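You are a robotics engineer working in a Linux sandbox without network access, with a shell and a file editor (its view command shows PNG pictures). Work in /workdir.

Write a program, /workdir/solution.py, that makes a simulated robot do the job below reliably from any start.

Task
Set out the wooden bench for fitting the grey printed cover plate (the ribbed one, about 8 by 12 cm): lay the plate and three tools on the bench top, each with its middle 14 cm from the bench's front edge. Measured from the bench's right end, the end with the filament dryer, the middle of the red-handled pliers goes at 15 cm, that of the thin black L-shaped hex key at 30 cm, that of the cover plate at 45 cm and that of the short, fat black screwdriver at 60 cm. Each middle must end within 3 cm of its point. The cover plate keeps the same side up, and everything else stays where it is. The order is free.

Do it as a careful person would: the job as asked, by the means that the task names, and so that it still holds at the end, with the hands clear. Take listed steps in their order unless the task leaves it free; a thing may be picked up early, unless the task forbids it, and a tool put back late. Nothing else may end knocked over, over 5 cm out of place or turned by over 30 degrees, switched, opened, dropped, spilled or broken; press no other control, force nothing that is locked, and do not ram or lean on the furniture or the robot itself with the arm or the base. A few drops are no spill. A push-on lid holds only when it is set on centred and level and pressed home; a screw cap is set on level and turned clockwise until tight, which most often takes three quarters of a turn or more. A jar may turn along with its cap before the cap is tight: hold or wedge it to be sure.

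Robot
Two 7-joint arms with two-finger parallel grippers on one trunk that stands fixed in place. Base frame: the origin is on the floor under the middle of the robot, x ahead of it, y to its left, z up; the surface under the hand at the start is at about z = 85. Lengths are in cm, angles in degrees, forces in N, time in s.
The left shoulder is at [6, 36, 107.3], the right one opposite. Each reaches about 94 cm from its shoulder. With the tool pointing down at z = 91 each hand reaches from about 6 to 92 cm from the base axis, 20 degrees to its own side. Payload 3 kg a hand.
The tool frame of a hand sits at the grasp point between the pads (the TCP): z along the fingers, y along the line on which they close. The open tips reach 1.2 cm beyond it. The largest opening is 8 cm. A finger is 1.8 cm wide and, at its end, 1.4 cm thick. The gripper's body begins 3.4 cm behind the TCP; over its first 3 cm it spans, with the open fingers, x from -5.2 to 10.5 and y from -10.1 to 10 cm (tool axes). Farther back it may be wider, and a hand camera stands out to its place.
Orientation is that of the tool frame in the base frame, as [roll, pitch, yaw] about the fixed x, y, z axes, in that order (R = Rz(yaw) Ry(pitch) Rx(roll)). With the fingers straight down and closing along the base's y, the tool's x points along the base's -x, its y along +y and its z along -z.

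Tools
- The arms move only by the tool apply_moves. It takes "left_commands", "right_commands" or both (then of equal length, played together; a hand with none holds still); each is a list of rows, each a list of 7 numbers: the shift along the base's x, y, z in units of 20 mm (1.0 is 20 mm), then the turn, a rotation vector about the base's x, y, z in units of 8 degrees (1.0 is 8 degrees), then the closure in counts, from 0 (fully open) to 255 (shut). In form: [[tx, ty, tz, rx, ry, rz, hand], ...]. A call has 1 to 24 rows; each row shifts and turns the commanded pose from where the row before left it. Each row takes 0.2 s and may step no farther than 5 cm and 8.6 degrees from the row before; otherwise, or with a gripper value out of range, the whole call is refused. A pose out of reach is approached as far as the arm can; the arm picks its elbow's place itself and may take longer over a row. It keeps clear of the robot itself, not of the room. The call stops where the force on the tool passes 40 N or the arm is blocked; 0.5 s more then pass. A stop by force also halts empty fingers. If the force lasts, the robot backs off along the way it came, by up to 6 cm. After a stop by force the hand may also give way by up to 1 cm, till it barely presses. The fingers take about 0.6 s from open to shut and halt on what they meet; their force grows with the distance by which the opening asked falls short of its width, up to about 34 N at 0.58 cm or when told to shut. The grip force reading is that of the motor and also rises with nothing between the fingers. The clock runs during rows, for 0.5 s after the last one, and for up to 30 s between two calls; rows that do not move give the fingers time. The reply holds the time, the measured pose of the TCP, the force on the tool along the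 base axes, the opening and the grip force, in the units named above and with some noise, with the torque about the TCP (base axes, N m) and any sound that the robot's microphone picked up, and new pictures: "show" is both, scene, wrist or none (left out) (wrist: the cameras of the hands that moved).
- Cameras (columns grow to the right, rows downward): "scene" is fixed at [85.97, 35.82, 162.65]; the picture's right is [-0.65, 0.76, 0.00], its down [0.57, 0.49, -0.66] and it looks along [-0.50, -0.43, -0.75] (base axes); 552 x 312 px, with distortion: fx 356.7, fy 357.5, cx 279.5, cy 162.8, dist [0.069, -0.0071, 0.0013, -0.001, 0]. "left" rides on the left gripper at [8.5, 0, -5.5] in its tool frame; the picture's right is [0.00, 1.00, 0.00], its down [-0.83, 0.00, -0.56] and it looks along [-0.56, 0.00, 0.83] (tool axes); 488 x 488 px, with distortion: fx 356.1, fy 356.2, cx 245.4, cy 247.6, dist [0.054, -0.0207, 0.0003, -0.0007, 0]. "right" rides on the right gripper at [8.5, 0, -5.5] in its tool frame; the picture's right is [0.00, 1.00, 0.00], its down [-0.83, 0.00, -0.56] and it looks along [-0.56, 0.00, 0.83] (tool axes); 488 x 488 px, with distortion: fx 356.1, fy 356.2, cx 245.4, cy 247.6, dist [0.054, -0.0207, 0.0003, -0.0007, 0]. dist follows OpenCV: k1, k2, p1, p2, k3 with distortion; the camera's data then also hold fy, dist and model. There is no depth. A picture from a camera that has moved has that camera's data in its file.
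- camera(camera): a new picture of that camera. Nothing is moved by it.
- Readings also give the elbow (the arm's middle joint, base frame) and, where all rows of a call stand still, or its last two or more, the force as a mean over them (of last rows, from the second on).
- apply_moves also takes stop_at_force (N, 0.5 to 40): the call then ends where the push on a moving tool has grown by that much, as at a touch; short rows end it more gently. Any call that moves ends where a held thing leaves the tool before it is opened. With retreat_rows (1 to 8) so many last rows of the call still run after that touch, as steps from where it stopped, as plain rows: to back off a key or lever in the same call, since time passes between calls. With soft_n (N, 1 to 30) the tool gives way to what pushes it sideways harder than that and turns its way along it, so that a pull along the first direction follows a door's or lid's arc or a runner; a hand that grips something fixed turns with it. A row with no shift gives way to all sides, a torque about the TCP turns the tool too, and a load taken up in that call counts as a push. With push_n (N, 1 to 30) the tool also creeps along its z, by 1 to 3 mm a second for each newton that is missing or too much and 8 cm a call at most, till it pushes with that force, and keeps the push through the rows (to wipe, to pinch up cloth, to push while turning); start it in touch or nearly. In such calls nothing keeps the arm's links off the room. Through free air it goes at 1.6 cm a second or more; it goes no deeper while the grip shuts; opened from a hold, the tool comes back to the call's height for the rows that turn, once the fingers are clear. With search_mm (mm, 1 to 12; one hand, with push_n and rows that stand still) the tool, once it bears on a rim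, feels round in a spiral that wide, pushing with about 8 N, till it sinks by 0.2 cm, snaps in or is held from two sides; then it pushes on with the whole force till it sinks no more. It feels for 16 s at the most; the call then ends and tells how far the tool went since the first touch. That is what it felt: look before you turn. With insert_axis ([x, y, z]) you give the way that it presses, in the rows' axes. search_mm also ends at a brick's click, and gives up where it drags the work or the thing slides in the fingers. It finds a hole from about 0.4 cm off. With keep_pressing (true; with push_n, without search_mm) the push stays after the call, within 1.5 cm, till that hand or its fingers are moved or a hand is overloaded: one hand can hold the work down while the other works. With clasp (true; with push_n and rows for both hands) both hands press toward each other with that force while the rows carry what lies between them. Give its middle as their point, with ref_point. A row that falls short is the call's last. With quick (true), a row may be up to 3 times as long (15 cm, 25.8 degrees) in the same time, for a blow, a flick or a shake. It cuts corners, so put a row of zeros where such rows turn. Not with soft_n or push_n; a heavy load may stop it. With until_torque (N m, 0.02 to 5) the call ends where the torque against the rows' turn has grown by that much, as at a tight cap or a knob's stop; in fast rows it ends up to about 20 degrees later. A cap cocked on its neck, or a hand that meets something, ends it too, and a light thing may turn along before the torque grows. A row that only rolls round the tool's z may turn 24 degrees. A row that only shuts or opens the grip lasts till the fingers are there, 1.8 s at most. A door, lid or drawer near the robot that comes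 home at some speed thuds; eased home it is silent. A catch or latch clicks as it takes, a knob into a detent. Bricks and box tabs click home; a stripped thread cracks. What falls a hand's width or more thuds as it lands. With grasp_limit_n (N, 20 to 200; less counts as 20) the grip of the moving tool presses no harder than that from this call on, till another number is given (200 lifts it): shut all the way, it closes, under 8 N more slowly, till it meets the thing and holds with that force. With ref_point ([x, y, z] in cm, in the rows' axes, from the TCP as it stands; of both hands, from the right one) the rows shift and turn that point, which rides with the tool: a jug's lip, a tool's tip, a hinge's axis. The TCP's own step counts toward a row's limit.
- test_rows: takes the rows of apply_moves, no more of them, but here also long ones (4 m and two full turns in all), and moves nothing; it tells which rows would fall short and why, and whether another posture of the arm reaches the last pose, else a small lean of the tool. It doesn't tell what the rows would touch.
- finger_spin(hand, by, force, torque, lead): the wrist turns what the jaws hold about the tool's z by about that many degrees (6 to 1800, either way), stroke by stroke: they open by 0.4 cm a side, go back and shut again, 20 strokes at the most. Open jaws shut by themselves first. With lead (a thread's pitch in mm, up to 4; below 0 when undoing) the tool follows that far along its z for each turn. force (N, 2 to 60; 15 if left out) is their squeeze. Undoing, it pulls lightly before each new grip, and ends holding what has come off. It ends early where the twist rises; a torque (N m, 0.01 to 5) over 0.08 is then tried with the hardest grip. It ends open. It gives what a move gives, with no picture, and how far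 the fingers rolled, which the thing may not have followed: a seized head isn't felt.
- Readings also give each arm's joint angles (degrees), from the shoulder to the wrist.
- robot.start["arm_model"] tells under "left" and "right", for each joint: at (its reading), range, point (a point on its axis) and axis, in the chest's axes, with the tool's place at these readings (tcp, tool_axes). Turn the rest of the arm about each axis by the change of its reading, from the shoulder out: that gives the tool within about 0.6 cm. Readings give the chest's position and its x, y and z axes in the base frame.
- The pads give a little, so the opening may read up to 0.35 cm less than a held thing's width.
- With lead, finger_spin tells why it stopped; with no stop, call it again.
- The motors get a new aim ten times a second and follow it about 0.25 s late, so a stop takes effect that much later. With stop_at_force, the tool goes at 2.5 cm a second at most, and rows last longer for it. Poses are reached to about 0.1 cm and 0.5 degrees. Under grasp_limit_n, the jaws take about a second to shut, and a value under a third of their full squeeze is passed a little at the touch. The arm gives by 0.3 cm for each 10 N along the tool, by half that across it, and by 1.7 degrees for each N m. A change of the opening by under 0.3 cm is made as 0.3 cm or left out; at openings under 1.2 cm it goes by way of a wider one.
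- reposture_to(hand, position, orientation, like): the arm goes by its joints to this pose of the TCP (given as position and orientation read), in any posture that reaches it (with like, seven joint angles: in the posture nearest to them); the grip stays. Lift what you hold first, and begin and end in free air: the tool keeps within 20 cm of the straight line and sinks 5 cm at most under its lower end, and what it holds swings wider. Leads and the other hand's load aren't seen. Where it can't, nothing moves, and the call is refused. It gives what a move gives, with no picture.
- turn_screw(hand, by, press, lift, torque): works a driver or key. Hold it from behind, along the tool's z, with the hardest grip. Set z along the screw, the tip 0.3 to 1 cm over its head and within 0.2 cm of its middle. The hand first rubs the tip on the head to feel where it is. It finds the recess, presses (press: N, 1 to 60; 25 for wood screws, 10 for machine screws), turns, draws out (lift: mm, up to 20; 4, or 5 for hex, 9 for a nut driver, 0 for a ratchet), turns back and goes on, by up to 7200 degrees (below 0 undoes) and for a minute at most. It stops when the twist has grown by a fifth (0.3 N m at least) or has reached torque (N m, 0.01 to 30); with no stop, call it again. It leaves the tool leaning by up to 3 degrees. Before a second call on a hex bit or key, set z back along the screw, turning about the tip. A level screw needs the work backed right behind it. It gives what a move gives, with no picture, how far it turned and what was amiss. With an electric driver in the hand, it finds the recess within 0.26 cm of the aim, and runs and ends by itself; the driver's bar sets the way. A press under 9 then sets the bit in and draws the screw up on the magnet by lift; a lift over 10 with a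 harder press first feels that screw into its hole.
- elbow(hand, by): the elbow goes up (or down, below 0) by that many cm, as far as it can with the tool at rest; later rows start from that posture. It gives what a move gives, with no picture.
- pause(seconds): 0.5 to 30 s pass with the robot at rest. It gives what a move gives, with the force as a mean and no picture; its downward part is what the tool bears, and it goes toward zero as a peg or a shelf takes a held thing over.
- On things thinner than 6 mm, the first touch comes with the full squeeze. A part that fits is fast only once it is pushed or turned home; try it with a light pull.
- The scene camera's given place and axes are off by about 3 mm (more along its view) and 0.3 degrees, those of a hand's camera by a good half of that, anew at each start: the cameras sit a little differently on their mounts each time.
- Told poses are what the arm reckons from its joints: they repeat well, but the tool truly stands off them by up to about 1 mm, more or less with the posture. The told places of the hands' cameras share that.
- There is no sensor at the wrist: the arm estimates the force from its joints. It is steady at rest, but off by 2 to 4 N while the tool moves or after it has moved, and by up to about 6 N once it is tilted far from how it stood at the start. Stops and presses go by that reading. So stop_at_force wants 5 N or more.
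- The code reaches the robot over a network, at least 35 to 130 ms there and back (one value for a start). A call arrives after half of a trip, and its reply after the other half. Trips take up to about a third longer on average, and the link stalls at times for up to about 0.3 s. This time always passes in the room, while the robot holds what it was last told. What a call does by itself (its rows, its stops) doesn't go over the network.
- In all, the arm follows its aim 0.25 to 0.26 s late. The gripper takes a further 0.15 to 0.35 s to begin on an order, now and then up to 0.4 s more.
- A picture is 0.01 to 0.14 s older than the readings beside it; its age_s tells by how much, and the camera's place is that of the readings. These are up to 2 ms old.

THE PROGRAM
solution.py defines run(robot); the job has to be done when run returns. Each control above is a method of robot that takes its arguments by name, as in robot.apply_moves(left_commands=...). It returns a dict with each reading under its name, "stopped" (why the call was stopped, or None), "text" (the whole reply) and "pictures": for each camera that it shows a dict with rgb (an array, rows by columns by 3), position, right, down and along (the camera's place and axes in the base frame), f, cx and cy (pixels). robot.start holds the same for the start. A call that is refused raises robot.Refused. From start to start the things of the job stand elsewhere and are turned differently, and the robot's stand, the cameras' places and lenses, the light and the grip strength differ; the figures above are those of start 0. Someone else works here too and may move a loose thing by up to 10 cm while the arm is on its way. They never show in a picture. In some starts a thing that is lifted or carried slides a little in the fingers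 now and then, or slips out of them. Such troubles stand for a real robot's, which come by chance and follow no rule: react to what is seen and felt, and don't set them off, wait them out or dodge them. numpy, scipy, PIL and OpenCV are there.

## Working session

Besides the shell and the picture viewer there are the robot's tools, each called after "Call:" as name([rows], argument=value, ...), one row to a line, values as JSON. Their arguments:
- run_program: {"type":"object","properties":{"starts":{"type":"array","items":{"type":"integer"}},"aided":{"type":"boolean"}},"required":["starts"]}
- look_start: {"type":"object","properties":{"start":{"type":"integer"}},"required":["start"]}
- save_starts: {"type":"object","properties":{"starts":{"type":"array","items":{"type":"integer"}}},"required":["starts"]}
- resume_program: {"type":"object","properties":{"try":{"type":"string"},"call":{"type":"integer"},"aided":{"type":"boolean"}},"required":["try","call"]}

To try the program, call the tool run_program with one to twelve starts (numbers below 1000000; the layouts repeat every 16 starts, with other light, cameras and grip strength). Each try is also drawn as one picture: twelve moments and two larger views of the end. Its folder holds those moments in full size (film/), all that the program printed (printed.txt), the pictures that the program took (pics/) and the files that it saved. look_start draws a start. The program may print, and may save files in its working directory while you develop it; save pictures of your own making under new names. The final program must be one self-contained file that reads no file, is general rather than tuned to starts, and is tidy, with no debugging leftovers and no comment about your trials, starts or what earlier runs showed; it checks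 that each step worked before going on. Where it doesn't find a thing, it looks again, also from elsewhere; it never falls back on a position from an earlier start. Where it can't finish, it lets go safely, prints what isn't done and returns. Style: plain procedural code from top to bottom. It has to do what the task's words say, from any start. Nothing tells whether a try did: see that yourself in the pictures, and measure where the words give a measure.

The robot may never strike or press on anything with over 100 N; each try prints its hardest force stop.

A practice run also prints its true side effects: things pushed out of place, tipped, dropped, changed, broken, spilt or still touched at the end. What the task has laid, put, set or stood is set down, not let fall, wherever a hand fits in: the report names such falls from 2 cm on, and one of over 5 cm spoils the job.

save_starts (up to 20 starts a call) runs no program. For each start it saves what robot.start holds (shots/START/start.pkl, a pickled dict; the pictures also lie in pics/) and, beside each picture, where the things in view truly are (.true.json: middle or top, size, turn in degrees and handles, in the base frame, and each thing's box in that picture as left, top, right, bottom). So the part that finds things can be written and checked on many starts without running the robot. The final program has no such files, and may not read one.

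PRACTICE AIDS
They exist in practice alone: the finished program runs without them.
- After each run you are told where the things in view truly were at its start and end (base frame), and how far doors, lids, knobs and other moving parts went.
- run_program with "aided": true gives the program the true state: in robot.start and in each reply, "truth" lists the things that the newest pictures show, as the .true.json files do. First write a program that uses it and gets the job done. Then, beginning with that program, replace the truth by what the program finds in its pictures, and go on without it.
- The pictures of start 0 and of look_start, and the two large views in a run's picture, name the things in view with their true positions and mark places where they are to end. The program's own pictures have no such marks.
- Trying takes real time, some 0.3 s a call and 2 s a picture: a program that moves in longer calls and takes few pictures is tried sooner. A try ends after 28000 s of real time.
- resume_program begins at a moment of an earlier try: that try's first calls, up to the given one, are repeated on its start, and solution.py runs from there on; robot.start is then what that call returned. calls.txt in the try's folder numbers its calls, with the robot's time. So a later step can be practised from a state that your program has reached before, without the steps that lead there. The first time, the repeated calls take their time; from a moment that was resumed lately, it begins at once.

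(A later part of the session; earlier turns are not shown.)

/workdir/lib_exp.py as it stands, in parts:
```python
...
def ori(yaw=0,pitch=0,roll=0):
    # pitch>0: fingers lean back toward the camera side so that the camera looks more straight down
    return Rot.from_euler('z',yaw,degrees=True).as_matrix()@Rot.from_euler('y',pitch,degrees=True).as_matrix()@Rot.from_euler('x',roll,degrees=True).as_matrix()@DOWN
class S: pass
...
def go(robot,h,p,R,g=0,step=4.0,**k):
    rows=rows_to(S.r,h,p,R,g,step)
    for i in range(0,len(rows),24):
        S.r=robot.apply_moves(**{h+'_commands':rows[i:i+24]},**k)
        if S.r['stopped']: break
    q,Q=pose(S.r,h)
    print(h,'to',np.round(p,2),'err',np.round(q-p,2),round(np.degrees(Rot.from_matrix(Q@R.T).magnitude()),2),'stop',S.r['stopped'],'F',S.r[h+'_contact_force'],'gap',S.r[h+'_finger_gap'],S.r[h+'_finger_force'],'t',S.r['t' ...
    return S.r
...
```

```bash
cd /workdir; ls runs/002_start0 runs/002_start0/pics | head -80; cat runs/002_start0/calls.txt | head -30; cat > showp.py <<'E'
import pickle,sys,numpy as np,cv2
P=pickle.load(open(sys.argv[1],'rb'))
idx=[int(a) for a in sys.argv[4:]]; sc=float(sys.argv[3])
ims=[]
for i in idx:
    n,p=P[i]; im=cv2.resize(p['rgb'],None,fx=sc,fy=sc,interpolation=cv2.INTER_CUBIC); cv2.putText(im,f'{i} {n}',(5,25),0,.8,(255,255,0),2); ims.append(im)
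nc=2 if len(ims)<=4 else 3
while len(ims)%nc: ims.append(ims[0]*0)
cv2.imwrite(sys.argv[2],np.vstack([np.hstack(ims[i:i+nc]) for i in range(0,len(ims),nc)])[...,::-1])
E
python3 showp.py runs/002_start0/P.pkl viz/a.png 1.8 0 1 2 3;python3 showp.py runs/002_start0/P.pkl viz/b.png 1.8 4 5 6 7;python3 showp.py runs/002_start0/P.pkl viz/c.png 1.8 8 9 10 11
```

```text
runs/002_start0:
P.pkl
calls.txt
film
film.png
pics
printed.txt
solution.py

runs/002_start0/pics:
000_left.json
000_left.png
000_right.json
000_right.png
000_scene.json
000_scene.png
002_right.json
002_right.png
004_right.json
004_right.png
007_right.json
007_right.png
009_right.json
009_right.png
011_right.json
011_right.png
013_right.json
013_right.png
016_right.json
016_right.png
019_right.json
019_right.png
023_left.json
023_left.png
025_left.json
025_left.png
028_left.json
028_left.png
030_left.json
030_left.png
1 1.1 s apply_moves
2 1.1 s camera
3 3.5 s apply_moves
4 3.5 s camera
5 5.8 s apply_moves
6 5.9 s camera
7 7.2 s apply_moves
8 7.2 s camera
9 8.8 s apply_moves
10 8.8 s camera
11 10.7 s apply_moves
12 10.8 s camera
13 13.1 s apply_moves
14 13.1 s camera
15 14.3 s apply_moves
16 17.6 s apply_moves
17 17.6 s camera
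18 20.2 s apply_moves
19 21.8 s apply_moves
20 21.8 s camera
21 23.9 s apply_moves
22 23.9 s camera
23 26.9 s apply_moves
24 26.9 s camera
25 28.6 s apply_moves
26 28.7 s camera
```

View /workdir/viz/a.png

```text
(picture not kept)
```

View /workdir/viz/b.png

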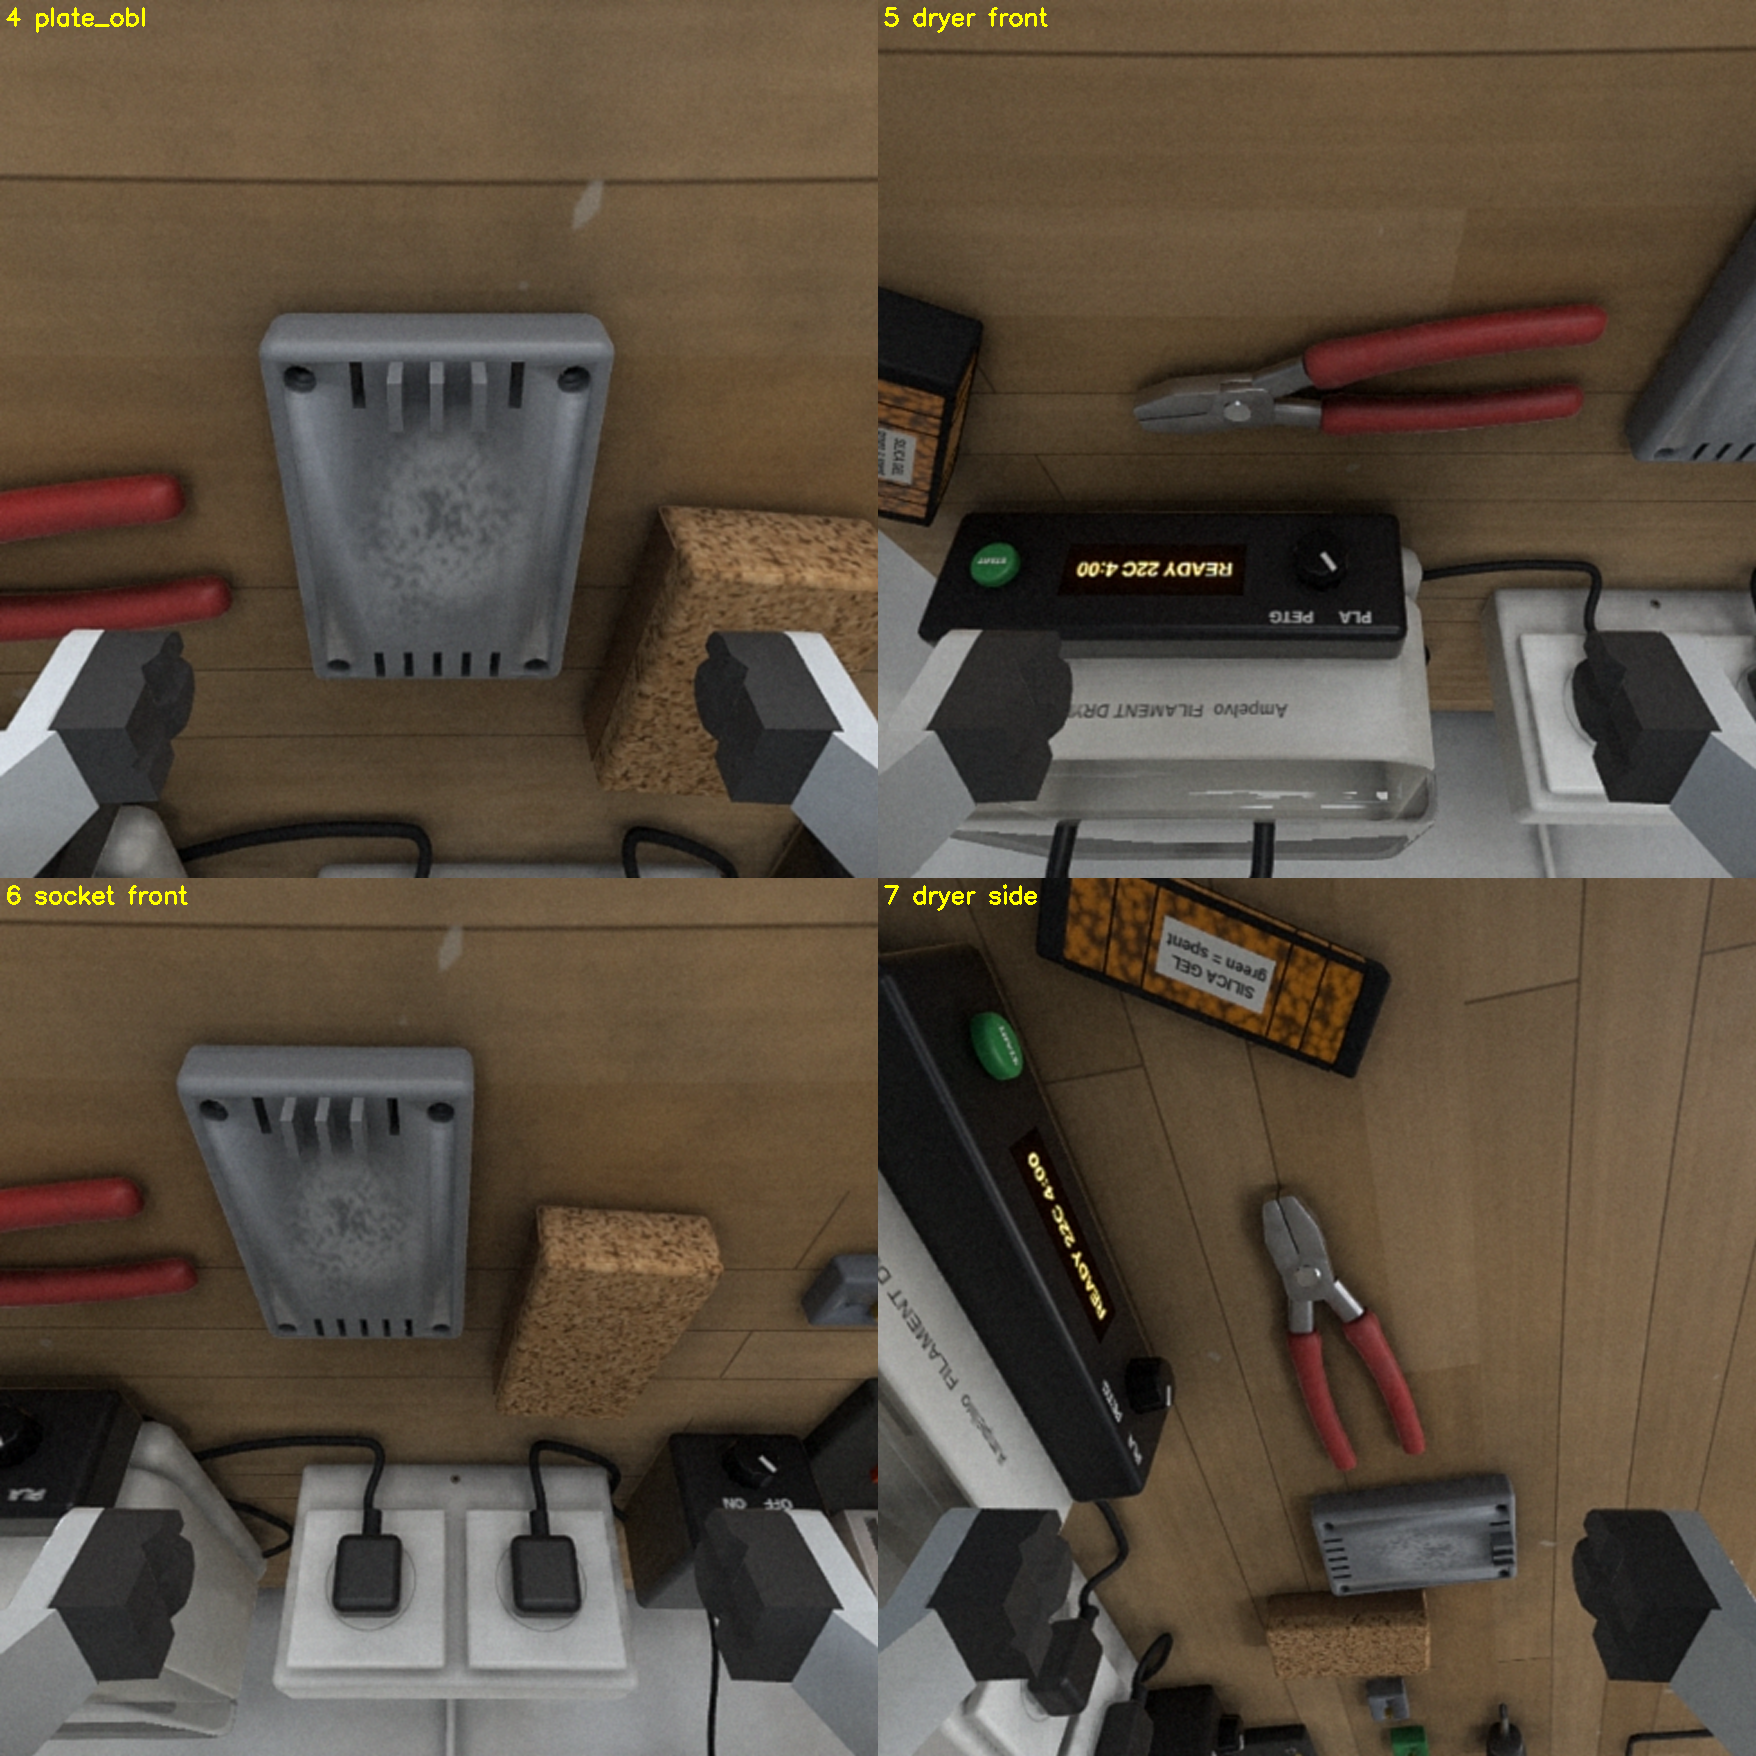

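View /workdir/viz/c.png

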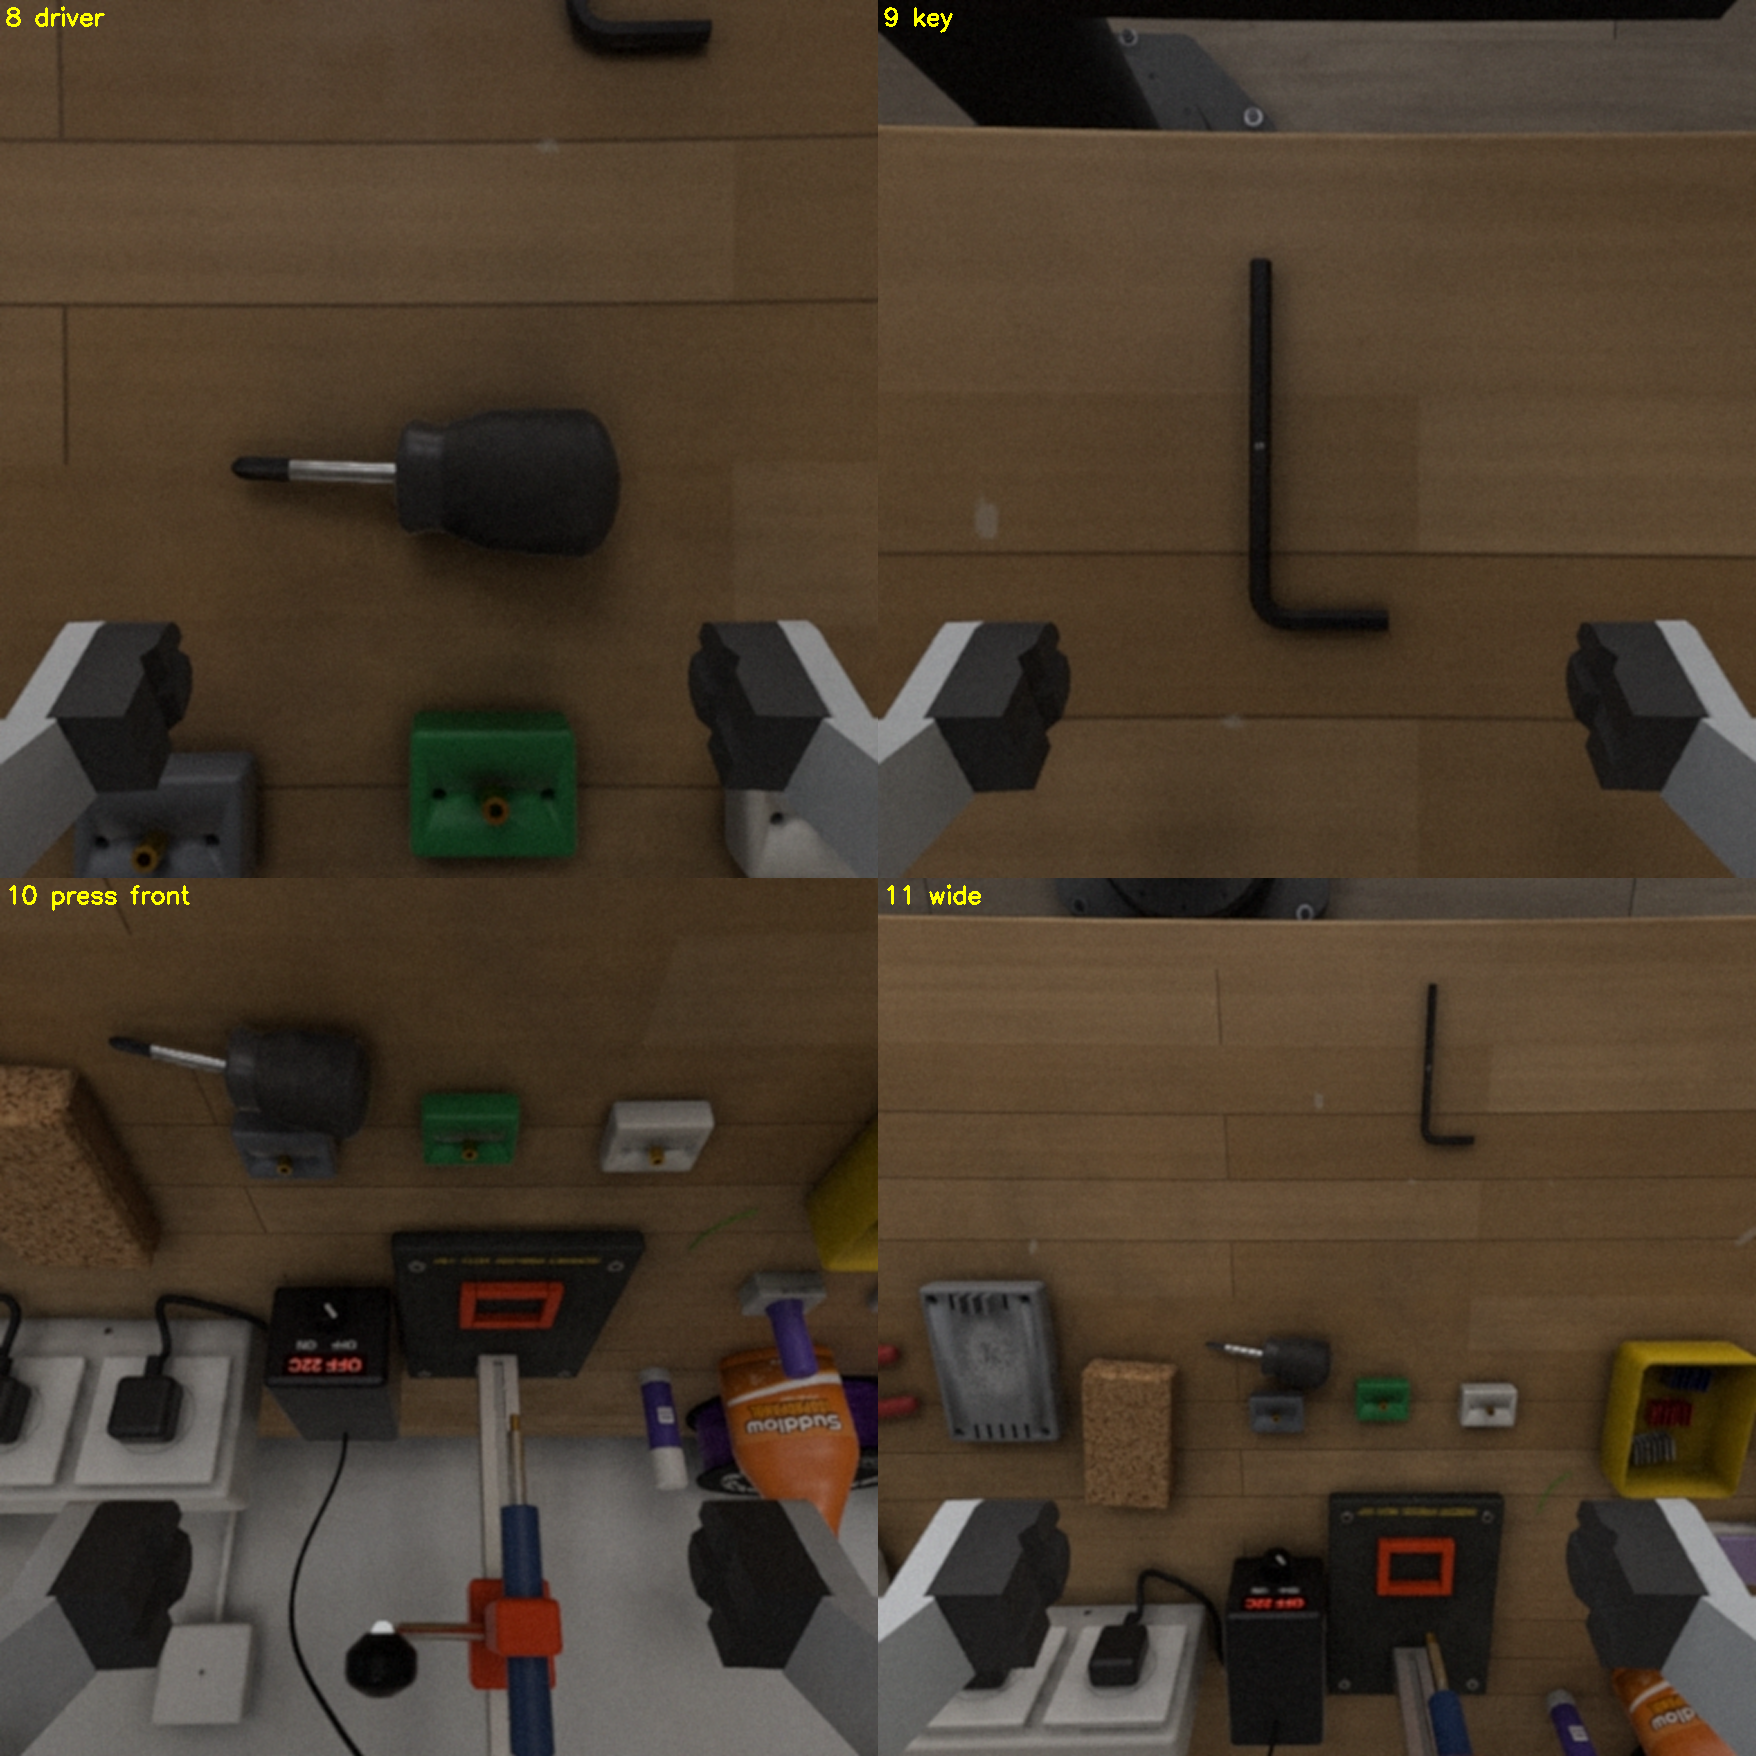

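```bash
cd /workdir; cat > geo.py <<'E'
import numpy as np, cv2, pickle
def project(p,X):
    X=np.asarray(X,float); d=X-p['position']
    z=d@p['along']; x=d@p['right']/z; y=d@p['down']/z
    k1,k2,p1,p2,k3=p['dist']; r=x*x+y*y; k=1+r*(k1+r*(k2+r*k3))
    u=p['f']*(x*k+2*p1*x*y+p2*(r+2*x*x))+p['cx']; v=p['fy']*(y*k+p1*(r+2*y*y)+2*p2*x*y)+p['cy']
    return np.stack([u,v],-1)
def ray(p,uv):
    K=np.array([[p['f'],0,p['cx']],[0,p['fy'],p['cy']],[0,0,1]])
    n=cv2.undistortPoints(np.array(uv,float).reshape(-1,1,2),K,np.array(p['dist'])).reshape(2)
    d=p['along']+n[0]*p['right']+n[1]*p['down']; return d/np.linalg.norm(d)
def tri(obs):
    A=np.zeros((3,3));b=np.zeros(3)
    for p,uv in obs:
        d=ray(p,uv);M=np.eye(3)-np.outer(d,d);A+=M;b+=M@p['position']
    X=np.linalg.solve(A,b)
    return X.round(2),[np.round(np.linalg.norm(project(p,X)-uv),1) for p,uv in obs]
def onz(p,uv,z):
    d=ray(p,uv); return (p['position']+d*(z-p['position'][2])/d[2]).round(2)
def ortho(p,x0,x1,y0,y1,z,res):
    X,Y=np.meshgrid(np.arange(x0,x1,res),np.arange(y0,y1,res),indexing='ij')
    uv=project(p,np.stack([X,Y,X*0+z],-1)).astype(np.float32)
    return cv2.remap(p['rgb'],uv[...,0],uv[...,1],cv2.INTER_CUBIC)
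E
cat > meas.py <<'E'
from geo import *
P=[p for n,p in pickle.load(open('runs/002_start0/P.pkl','rb'))]
def o(i,u,v):
    k=i%4; return P[i],np.array([(u-878*(k%2)+.5)/1.8-.5,(v-878*(k//2)+.5)/1.8-.5])
print('hole near right',tri([o(3,1195,1127),o(4,299,378),o(6,213,1110),o(1,1468,412)]))
print('hole near left',tri([o(3,1446,1127),o(4,573,378),o(6,440,1112),o(1,1574,412)]))
print('hole far right',tri([o(3,1195,1537),o(4,338,665),o(6,287,1327),o(1,1467,585)]))
print('hole far left',tri([o(3,1446,1537),o(4,536,665),o(6,440,1328),o(1,1573,585)]))
print('slot near end a',tri([o(3,1247,1106),o(4,356,363),o(6,259,1098)]))
print('slot near end b',tri([o(3,1247,1153),o(4,360,407),o(6,266,1132)]))
print('slot far a',tri([o(3,1320,1513),o(4,437,652),o(6,364,1318)]))
print('slot far b',tri([o(3,1320,1559),o(4,437,676),o(6,366,1335)]))
print('rib mid top near',tri([o(3,1320,1091),o(4,436,375),o(6,321,1111)]))
print('rib mid top far',tri([o(3,1320,1143),o(4,436,431),o(6,325,1153)]))
print('rib r top near',tri([o(3,1282,1091),o(4,393,375),o(6,286,1111)]))
print('rib l top near',tri([o(3,1359,1091),o(4,480,375),o(6,356,1111)]))
for z in (85,85.6,86,86.2): print(z,onz(*o(3,1162,1300),z),onz(*o(3,1479,1300),z),onz(*o(3,1400,1093),z),onz(*o(3,1400,1571),z))
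print('rib outer',onz(*o(3,1275,1120),87),onz(*o(3,1366,1120),87))
print('console bottom left',tri([o(0,553,640),o(1,1303,698),o(5,1398,515),o(7,1171,1420)]))
print('console mid left',tri([o(0,562,689),o(1,1298,742),o(5,1406,638),o(7,1140,1490)]))
print('console top back left',tri([o(0,562,727),o(1,1298,807),o(5,1402,659),o(7,1075,1497)]))
print('dial top',tri([o(0,510,650),o(1,1235,690),o(5,1327,561),o(7,1168,1395)]))
print('text', tri([o(0,490,752),o(1,1180,838),o(5,1287,711),o(7,1003,1460)]))
print('console bottom',onz(*o(5,1398,513),85),onz(*o(0,400,639),85),onz(*o(1,1150,698),85))
print('plug',tri([o(6,367,1575),o(0,722,795)]))
print('pliers pivot',tri([o(2,287,1402),o(1,1186,549),o(5,1237,411),o(7,1308,1278)]))
print('handle end near',tri([o(2,722,1270),o(1,1397,487),o(5,1606,320),o(7,1415,1453)]))
print('handle end far',tri([o(2,731,1405),o(1,1406,553),o(5,1584,398),o(7,1348,1470)]))
print('tip',tri([o(2,152,1418),o(1,1117,563),o(5,1135,412),o(7,1279,1196)]))
im=ortho(P[2],55,65,-29,-8,85.9,0.02)
a=ortho(P[8],49,58,17,30,86.6,0.02); b=ortho(P[9],32,45,25,32,85.3,0.02); c=ortho(P[3],51,66,-9,3,86.2,0.02)
def grid(im,x0,y0):
    im=np.clip(im*1.6,0,255).astype(np.uint8)
    for i in range(0,im.shape[0],50): im[i,::4]=(0,255,255); cv2.putText(im,str(x0+i//50),(0,i+12),0,.4,(255,255,0))
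    for j in range(0,im.shape[1],50): im[::4,j]=(0,255,255); cv2.putText(im,str(y0+j//50),(j+2,25),0,.4,(255,255,255))
    return im
C=np.zeros((1300,1700,3),np.uint8)
for m,(i,j) in zip([grid(im,55,-29),grid(a,49,17),grid(b,32,25),grid(c,51,-9)],[(0,0),(0,1050),(520,0),(520,400)]): C[i:i+m.shape[0],j:j+m.shape[1]]=m
cv2.imwrite('viz/a.png',C[...,::-1])
E
python3 meas.py
```

```text
hole near right (array([53.11, -6.37, 86.95]), [np.float64(2.2), np.float64(1.3), np.float64(1.1), np.float64(1.0)])
hole near left (array([53.12, -0.14, 86.92]), [np.float64(1.9), np.float64(1.4), np.float64(1.4), np.float64(1.1)])
hole far right (array([63.35, -6.4 , 86.91]), [np.float64(1.9), np.float64(1.0), np.float64(1.0), np.float64(0.6)])
hole far left (array([63.32, -0.18, 86.97]), [np.float64(2.6), np.float64(0.6), np.float64(1.2), np.float64(0.6)])
slot near end a (array([52.69, -5.08, 86.97]), [np.float64(0.4), np.float64(1.0), np.float64(0.6)])
slot near end b (array([53.84, -5.11, 86.93]), [np.float64(0.7), np.float64(1.1), np.float64(1.2)])
slot far a (array([62.89, -3.29, 86.77]), [np.float64(0.7), np.float64(1.2), np.float64(0.8)])
slot far b (array([64.02, -3.3 , 86.82]), [np.float64(0.9), np.float64(1.2), np.float64(0.8)])
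rib mid top near (array([52.58, -3.29, 87.7 ]), [np.float64(1.1), np.float64(1.5), np.float64(1.1)])
rib mid top far (array([53.85, -3.32, 87.87]), [np.float64(1.6), np.float64(2.2), np.float64(2.3)])
rib r top near (array([52.58, -4.2 , 87.7 ]), [np.float64(1.2), np.float64(1.5), np.float64(1.1)])
rib l top near (array([52.58, -2.37, 87.69]), [np.float64(1.1), np.float64(1.4), np.float64(1.4)])
85 [57.44 -7.69 85.  ] [57.45  1.2  85.  ] [51.67 -1.02 85.  ] [65.01 -1.03 85.  ]
85.6 [57.46 -7.54 85.6 ] [57.47  1.05 85.6 ] [51.89 -1.09 85.6 ] [64.78 -1.1  85.6 ]
86 [57.48 -7.44 86.  ] [57.48  0.96 86.  ] [52.03 -1.14 86.  ] [64.63 -1.15 86.  ]
86.2 [57.48 -7.39 86.2 ] [57.49  0.91 86.2 ] [52.1  -1.17 86.2 ] [64.55 -1.17 86.2 ]
rib outer [53.04 -4.37 87.  ] [53.04 -2.11 87.  ]
console bottom left (array([ 70.24, -16.06,  86.01]), [np.float64(0.7), np.float64(0.6), np.float64(2.8), np.float64(3.1)])
console mid left (array([ 70.41, -16.33,  91.68]), [np.float64(1.7), np.float64(1.6), np.float64(3.7), np.float64(2.9)])
console top back left (array([ 73.73, -16.22,  91.58]), [np.float64(1.0), np.float64(0.9), np.float64(3.3), np.float64(3.3)])
dial top (array([ 68.69, -19.83,  89.08]), [np.float64(0.7), np.float64(0.5), np.float64(0.3), np.float64(0.3)])
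text (array([ 73.59, -21.7 ,  94.15]), [np.float64(1.3), np.float64(0.3), np.float64(1.5), np.float64(1.4)])
console bottom [ 71.4  -16.05  85.  ] [ 70.78 -28.49  85.  ] [ 70.64 -25.57  85.  ]
plug (array([78.84, -4.16, 92.42]), [np.float64(1.1), np.float64(1.0)])
pliers pivot (array([ 61.39, -23.26,  86.23]), [np.float64(2.4), np.float64(1.4), np.float64(0.8), np.float64(0.2)])
handle end near (array([ 57.57, -10.26,  85.43]), [np.float64(0.8), np.float64(0.6), np.float64(0.6), np.float64(0.2)])
handle end far (array([61.64, -9.71, 85.53]), [np.float64(1.5), np.float64(0.6), np.float64(1.2), np.float64(0.7)])
tip (array([ 62.03, -27.41,  85.89]), [np.float64(2.1), np.float64(1.3), np.float64(1.7), np.float64(2.0)])
```

View /workdir/viz/a.png

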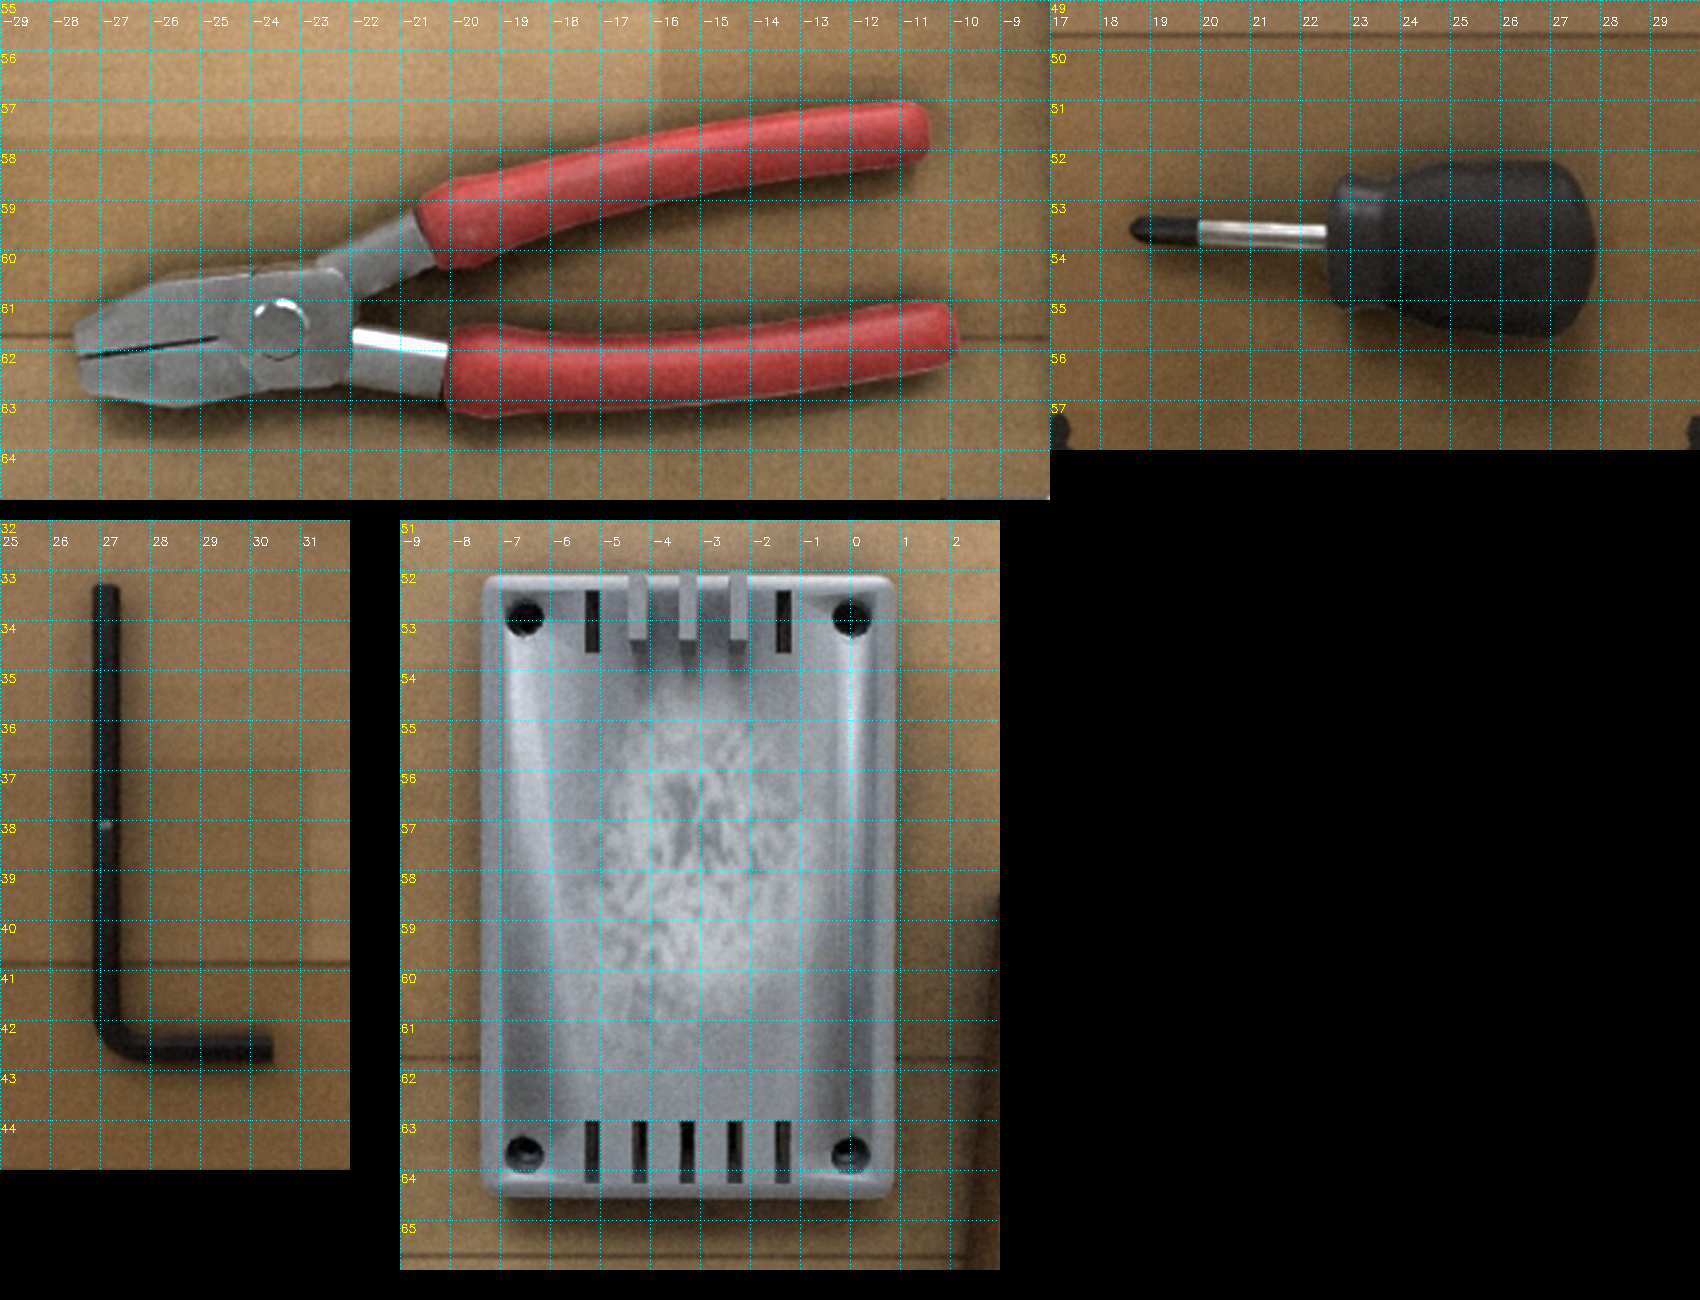

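```bash
cd /workdir; cat >> lib_exp.py <<'E'
def truth(robot,name,cam='scene'):
    r=robot.camera(camera=cam)
    t=r['truth']; t=t['things'] if isinstance(t,dict) else t
    for x in t:
        if x['name']==name: print('   truth',x); return x
    print('   not seen',name,[x['name'] for x in t])
def grip(robot,h,g,**k):
    S.r=robot.apply_moves(**{h+'_commands':[[0]*6+[g]]},**k); print('grip',g,S.r[h+'_finger_gap'],S.r[h+'_finger_force'],S.r[h+'_contact_force'],S.r['stopped'],S.r['t'])
E
cp lib_exp.py solution.py; cat >> solution.py <<'E'
def run(robot):
    S.r=robot.start; h='right'
    go(robot,h,[45,-20,92],ori(),255)
    go(robot,h,[45,-20,85],ori(),255,step=.5,stop_at_force=5); print(S.r['text'])
    S.r=robot.pause(seconds=.5); print(S.r[h+'_position'],S.r[h+'_contact_force'])
    go(robot,h,[45,-20,92],ori(),255)
    for g in (200,160,128,100,60,30): grip(robot,h,g)
    grip(robot,h,255)
    go(robot,h,[53.2,-3.2,92],ori(),255)
    t=truth(robot,'grey printed cover plate'); c=np.array(t['centre'])
    go(robot,h,[c[0],c[1],92],ori(),255)
    go(robot,h,[c[0],c[1],86],ori(),255,step=.5,stop_at_force=5)
    go(robot,h,[c[0],c[1],92],ori(),255)
    go(robot,h,[c[0]-5.1,c[1],92],ori(),255)
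    go(robot,h,[c[0]-5.1,c[1],86],ori(),255,step=.5,stop_at_force=5,show='both')
    go(robot,h,[c[0]-5.1,c[1],92],ori(),100)
    truth(robot,'grey printed cover plate')
    go(robot,h,[c[0]-5.1,c[1],88.3],ori(),100,step=.5,stop_at_force=5,show='wrist')
    grip(robot,h,255,show='wrist')
    go(robot,h,[c[0]-5.1,c[1],90.3],ori(),255,step=.5,show='both')
    truth(robot,'grey printed cover plate')
    go(robot,h,[c[0]-15.1,c[1],90.3],ori(),255,step=2,show='both')
    truth(robot,'grey printed cover plate')
    go(robot,h,[c[0]-15.1,c[1],88.3],ori(),255,step=.5,stop_at_force=5)
    grip(robot,h,100,show='wrist')
    go(robot,h,[c[0]-15.1,c[1],100],ori(),100)
    truth(robot,'grey printed cover plate')
E
```

```text
(no output)
```

Call:
run_program(starts=[0], aided=true)

```text
start 0: the program ran to its end; ended at 38 s after 30 calls; force stops 0; side effects: none; picture: runs/003_start0/film.png
truly, at the start (base frame, cm): pliers middle [60.1, -18.7, 85.8], turned -82.0 degrees; finishing bench top top [58.0, 46.0, 85.0], turned -90.0 degrees; grey printed cover plate middle [58.3, -3.2, 86.0], turned 0.0 degrees; stubby screwdriver middle [53.5, 23.7, 86.6], turned -90.0 degrees; hex key middle [38.2, 28.8, 85.2], turned 0.0 degrees; brass insert of the green block middle [61.5, 25.0, 86.6], slid to 0.0 (shut 0.0, open 0.6); green printed block middle [61.5, 25.0, 85.7], turned -90.0 degrees; brass insert of the white block middle [62.0, 33.0, 86.6], slid to 0.0 (shut 0.0, open 0.6); brass insert of the grey block middle [62.5, 17.0, 86.6], slid to 0.0 (shut 0.0, open 0.6); white printed block middle [62.0, 33.0, 85.7], turned -90.0 degrees; grey printed block middle [62.5, 17.0, 85.7], turned -90.0 degrees; insert press handle middle [82.2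, 27.4, 104.9], slid to -0.0 (shut 0.0, open 6.0); heater lead middle [81.9, 19.5, 106.5]; support scrap middle [59.5, 47.3, 86.0], turned -97.0 degrees; yellow scrap tray middle [62.5, 46.5, 87.0], turned 0.0 degrees; sanding block middle [64.0, 6.0, 86.5], turned -5.0 degrees
truly, at the end (base frame, cm): pliers middle [60.1, -18.7, 85.8], turned -82.0 degrees; finishing bench top top [58.0, 46.0, 85.0], turned -90.0 degrees; grey printed cover plate middle [58.3, -3.2, 86.0], turned 0.0 degrees; stubby screwdriver middle [53.5, 23.7, 86.6], turned -90.0 degrees; hex key middle [38.2, 28.8, 85.2], turned 0.0 degrees; sanding block middle [64.0, 6.0, 86.5], turned -5.0 degrees; brass insert of the green block middle [61.5, 25.0, 86.6], slid to 0.0 (shut 0.0, open 0.6); green printed block middle [61.5, 25.0, 85.7], turned -90.0 degrees; brass insert of the white block middle [62.0, 33.0, 86.6], slid to 0.0 (shut 0.0, open 0.6); brass insert of the grey block middle [62.5, 17.0, 86.6], slid to 0.0 (shut 0.0, open 0.6); white printed block middle [62.0, 33.0, 85.7], turned -90.0 degrees; grey printed block middle [62.5, 17.0, 85.7], turned -90.0 degrees; insert press handle middle [82.2, 27.4, 104.9], slid to -0.0 (shut 0.0, open 6.0); heater lead middle [81.9, 19.5, 106.5]; dryer dial middle [69.4, -20.0, 88.7], turned to -35.0 degrees (shut -35.0, open 35.0); support scrap middle [59.5, 47.3, 86.0], turned -97.0 degrees
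truly, parts that move: brass insert of the green block slides from 0 (shut) to 6 (open) mm: 0 at the start, 0 to 0 on the way, 0 at the end; brass insert of the white block slides from 0 (shut) to 6 (open) mm: 0 at the start, 0 to 0 on the way, 0 at the end; brass insert of the grey block slides from 0 (shut) to 6 (open) mm: 0 at the start, 0 to 0 on the way, 0 at the end; insert press handle slides from 0 (shut) to 60 (open) mm: -0 at the start, -0 to -0 on the way, -0 at the end; dryer dial turns from -35 (shut) to 35 (open) degrees: -35 at the start, -35 to -35 on the way, -35 at the end; dryer start key slides from 0 (shut) to 3 (open) mm: -0 at the start, -0 to -0 on the way, -0 at the end; insert press switch turns from -35 (shut) to 35 (open) degrees: -35 at the start, -35 to -35 on the way, -35 at the end
 7.1 0.1 [-1.0, 0.9, -1.7] None 13.8
grip 255 0.0 26.9 [-0.9, 0.9, -1.8] None 15.2
right to [53.2 -3.2 92. ] err [-0.02 -0.06 -0.02] 0.36 stop None F [-0.9, 0.0, -1.2] gap 0.0 26.2 t 17.5
   truth {'name': 'grey printed cover plate', 'centre': [58.3, -3.2, 86.0], 'size': [12.0, 8.0, 2.0], 'yaw': 0.0, 'tilt': 0, 'foot_top_z': [85.0, 87.0]}
right to [58.3 -3.2 92. ] err [0.   0.04 0.04] 0.51 stop None F [-1.2, 1.5, -1.3] gap 0.0 26.6 t 18.5
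right to [58.3 -3.2 86. ] err [ 0.04 -0.03  2.13] 0.1 stop stopped in row 10 (right hand): the force on the tool changed by as much as was asked; the commanded pose now lies on the row's line, as far along as the tool got F [-0.6, 1.6, 0.6] gap 0.0 25.8 t 21.1
right to [58.3 -3.2 92. ] err [-0.03  0.09  0.  ] 0.1 stop None F [-1.3, 0.4, -2.2] gap 0.0 26.4 t 22.6
right to [53.2 -3.2 92. ] err [ 0.02 -0.02 -0.07] 0.22 stop None F [0.2, 0.9, -1.1] gap 0.0 27.1 t 23.6
right to [53.2 -3.2 86. ] err [0.04 0.05 2.15] 0.36 stop stopped in row 10 (right hand): the force on the tool changed by as much as was asked; the commanded pose now lies on the row's line, as far along as the tool got F [-0.1, 2.4, -0.5] gap 0.0 27.2 t 26.1
right to [53.2 -3.2 92. ] err [-0.05  0.02 -0.01] 0.32 stop None F [-0.4, 0.3, -0.6] gap 4.89 0.1 t 27.4
   truth {'name': 'grey printed cover plate', 'centre': [58.3, -3.2, 86.0], 'size': [12.0, 8.0, 2.0], 'yaw': 0.0, 'tilt': 0, 'foot_top_z': [85.0, 87.0]}
right to [53.2 -3.2 88.3] err [ 0.05 -0.01  0.04] 0.25 stop None F [-1.1, 1.5, -0.5] gap 4.89 0.1 t 29.5
grip 255 0.0 25.6 [-0.9, 1.6, -0.6] None 31.1
right to [53.2 -3.2 90.3] err [ 0.04 -0.01  0.05] 0.22 stop None F [-0.5, 1.4, -2.2] gap 0.0 26.8 t 32.5
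   truth {'name': 'grey printed cover plate', 'centre': [58.3, -3.2, 86.0], 'size': [12.0, 8.0, 2.0], 'yaw': 0.0, 'tilt': 0, 'foot_top_z': [85.0, 87.0]}
right to [43.2 -3.2 90.3] err [-0.01 -0.09 -0.08] 0.1 stop None F [0.7, 0.6, -1.3] gap 0.0 26.4 t 34.3
   truth {'name': 'grey printed cover plate', 'centre': [58.3, -3.2, 86.0], 'size': [12.0, 8.0, 2.0], 'yaw': 0.0, 'tilt': 0, 'foot_top_z': [85.0, 87.0]}
right to [43.2 -3.2 88.3] err [ 0.    0.05 -0.02] 0.1 stop None F [-1.8, 1.1, 1.1] gap 0.0 26.6 t 35.7
grip 100 4.86 0.0 [-1.3, 0.3, 0.3] None 36.8
right to [ 43.2  -3.2 100. ] err [0.04 0.   0.14] 0.59 stop None F [0.3, 1.1, -1.1] gap 4.86 0.0 t 38.0
   truth {'name': 'grey printed cover plate', 'centre': [58.3, -3.2, 86.0], 'size': [12.0, 8.0, 2.0], 'yaw': 0.0, 'tilt': 0, 'foot_top_z': [85.0, 87.0]}
```

```bash
cd /workdir; head -45 runs/003_start0/printed.txt; ls runs/003_start0/pics runs/003_start0/film
```

```text
right to [ 45 -20  92] err [-0.06  0.    0.05] 0.22 stop None F [-1.2, 0.8, 0.0] gap 0.0 24.2 t 1.8
right to [ 45 -20  85] err [-0.01  0.04  1.19] 0.22 stop stopped in row 14 (right hand): the force on the tool changed by as much as was asked; the commanded pose now lies on the row's line, as far along as the tool got F [-0.6, 0.6, 0.3] gap 0.0 23.5 t 5.2
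t: 5.2
left_position: [50.21, 25.88, 111.03]
left_orientation: [-180.0, 0.0, -180.0]
left_contact_force: [-0.4, -0.5, 0.0]
left_ft_torque: [0.04, -0.05, 0.02]
left_finger_gap: 8.01
left_finger_force: 0.0
left_joint angles: [5.9, -18.0, 6.4, 132.0, 2.2, 65.9, 11.0]
left_elbow: [3.88, 35.29, 139.9]
right_position: [44.99, -19.96, 86.19]
right_orientation: [179.8, 0.0, 179.9]
right_contact_force: [-0.6, 0.6, 0.3]
right_ft_torque: [-0.21, 0.03, 0.12]
right_finger_gap: 0.0
right_finger_force: 23.5
right_joint angles: [9.5, 3.2, 12.6, 152.5, -1.3, 24.4, 23.3]
right_elbow: [15.42, -32.6, 138.4]
right joints allow a turn about the tool's z of: [90.0, -230.0]
chest position: [0.02, -0.0, 107.3]
chest axes: [[1.0, 0.0, 0.0001], [0.0, 1.0, 0.0], [-0.0001, 0.0, 1.0]]
stopped in row 14 (right hand): the force on the tool changed by as much as was asked; the commanded pose now lies on the row's line, as far along as the tool got
[44.99, -19.96, 86.19] [-0.4, 0.9, 0.0]
right to [ 45 -20  92] err [-0.02 -0.03 -0.02] 0.28 stop None F [-0.9, 0.7, -2.1] gap 0.0 23.9 t 7.2
grip 200 1.69 0.1 [-1.0, 0.8, -1.6] None 8.1
grip 160 2.99 0.0 [-1.0, 0.7, -1.6] None 9.2
grip 128 4.0 0.0 [-1.0, 0.8, -1.6] None 10.6
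grip 100 4.89 0.1 [-1.0, 0.8, -1.7] None 11.7
grip 60 6.11 0.0 [-0.9, 0.8, -1.8] None 12.7
grip 30 7.1 0.1 [-1.0, 0.9, -1.7] None 13.8
grip 255 0.0 26.9 [-0.9, 0.9, -1.8] None 15.2
right to [53.2 -3.2 92. ] err [-0.02 -0.06 -0.02] 0.36 stop None F [-0.9, 0.0, -1.2] gap 0.0 26.2 t 17.5
   truth {'name': 'grey printed cover plate', 'centre': [58.3, -3.2, 86.0], 'size': [12.0, 8.0, 2.0], 'yaw': 0.0, 'tilt': 0, 'foot_top_z': [85.0, 87.0]}
right to [58.3 -3.2 92. ] err [0.   0.04 0.04] 0.51 stop None F [-1.2, 1.5, -1.3] gap 0.0 26.6 t 18.5
right to [58.3 -3.2 86. ] err [ 0.04 -0.03  2.13] 0.1 stop stopped in row 10 (right hand): the force on the tool changed by as much as was asked; the commanded pose now lies on the row's line, as far along as the tool got F [-0.6, 1.6, 0.6] gap 0.0 25.8 t 21.1
right to [58.3 -3.2 92. ] err [-0.03  0.09  0.  ] 0.1 stop None F [-1.3, 0.4, -2.2] gap 0.0 26.4 t 22.6
right to [53.2 -3.2 92. ] err [ 0.02 -0.02 -0.07] 0.22 stop None F [0.2, 0.9, -1.1] gap 0.0 27.1 t 23.6
right to [53.2 -3.2 86. ] err [0.04 0.05 2.15] 0.36 stop stopped in row 10 (right hand): the force on the tool changed by as much as was asked; the commanded pose now lies on the row's line, as far along as the tool got F [-0.1, 2.4, -0.5] gap 0.0 27.2 t 26.1
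right to [53.2 -3.2 92. ] err [-0.05  0.02 -0.01] 0.32 stop None F [-0.4, 0.3, -0.6] gap 4.89 0.1 t 27.4
   truth {'name': 'grey printed cover plate', 'centre': [58.3, -3.2, 86.0], 'size': [12.0, 8.0, 2.0], 'yaw': 0.0, 'tilt': 0, 'foot_top_z': [85.0, 87.0]}
right to [53.2 -3.2 88.3] err [ 0.05 -0.01  0.04] 0.25 stop None F [-1.1, 1.5, -0.5] gap 4.89 0.1 t 29.5
grip 255 0.0 25.6 [-0.9, 1.6, -0.6] None 31.1
right to [53.2 -3.2 90.3] err [ 0.04 -0.01  0.05] 0.22 stop None F [-0.5, 1.4, -2.2] gap 0.0 26.8 t 32.5
   truth {'name': 'grey printed cover plate', 'centre': [58.3, -3.2, 86.0], 'size': [12.0, 8.0, 2.0], 'yaw': 0.0, 'tilt': 0, 'foot_top_z': [85.0, 87.0]}
runs/003_start0/film:
00_0s.png
01_5s.png
02_11s.png
03_18s.png
04_23s.png
05_26s.png
06_27s.png
07_32s.png
08_32s.png
09_34s.png
10_38s.png
11_38s.png

runs/003_start0/pics:
000_left.json
000_left.png
000_right.json
000_right.png
000_scene.json
000_scene.png
016_scene.json
016_scene.png
022_right.json
022_right.png
022_scene.json
022_scene.png
024_scene.json
024_scene.png
025_right.json
025_right.png
026_right.json
026_right.png
027_right.json
027_right.png
027_scene.json
027_scene.png
028_scene.json
028_scene.png
029_right.json
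029_right.png
029_scene.json
029_scene.png
030_scene.json
030_scene.png
032_right.json
032_right.png
034_scene.json
034_scene.png
```

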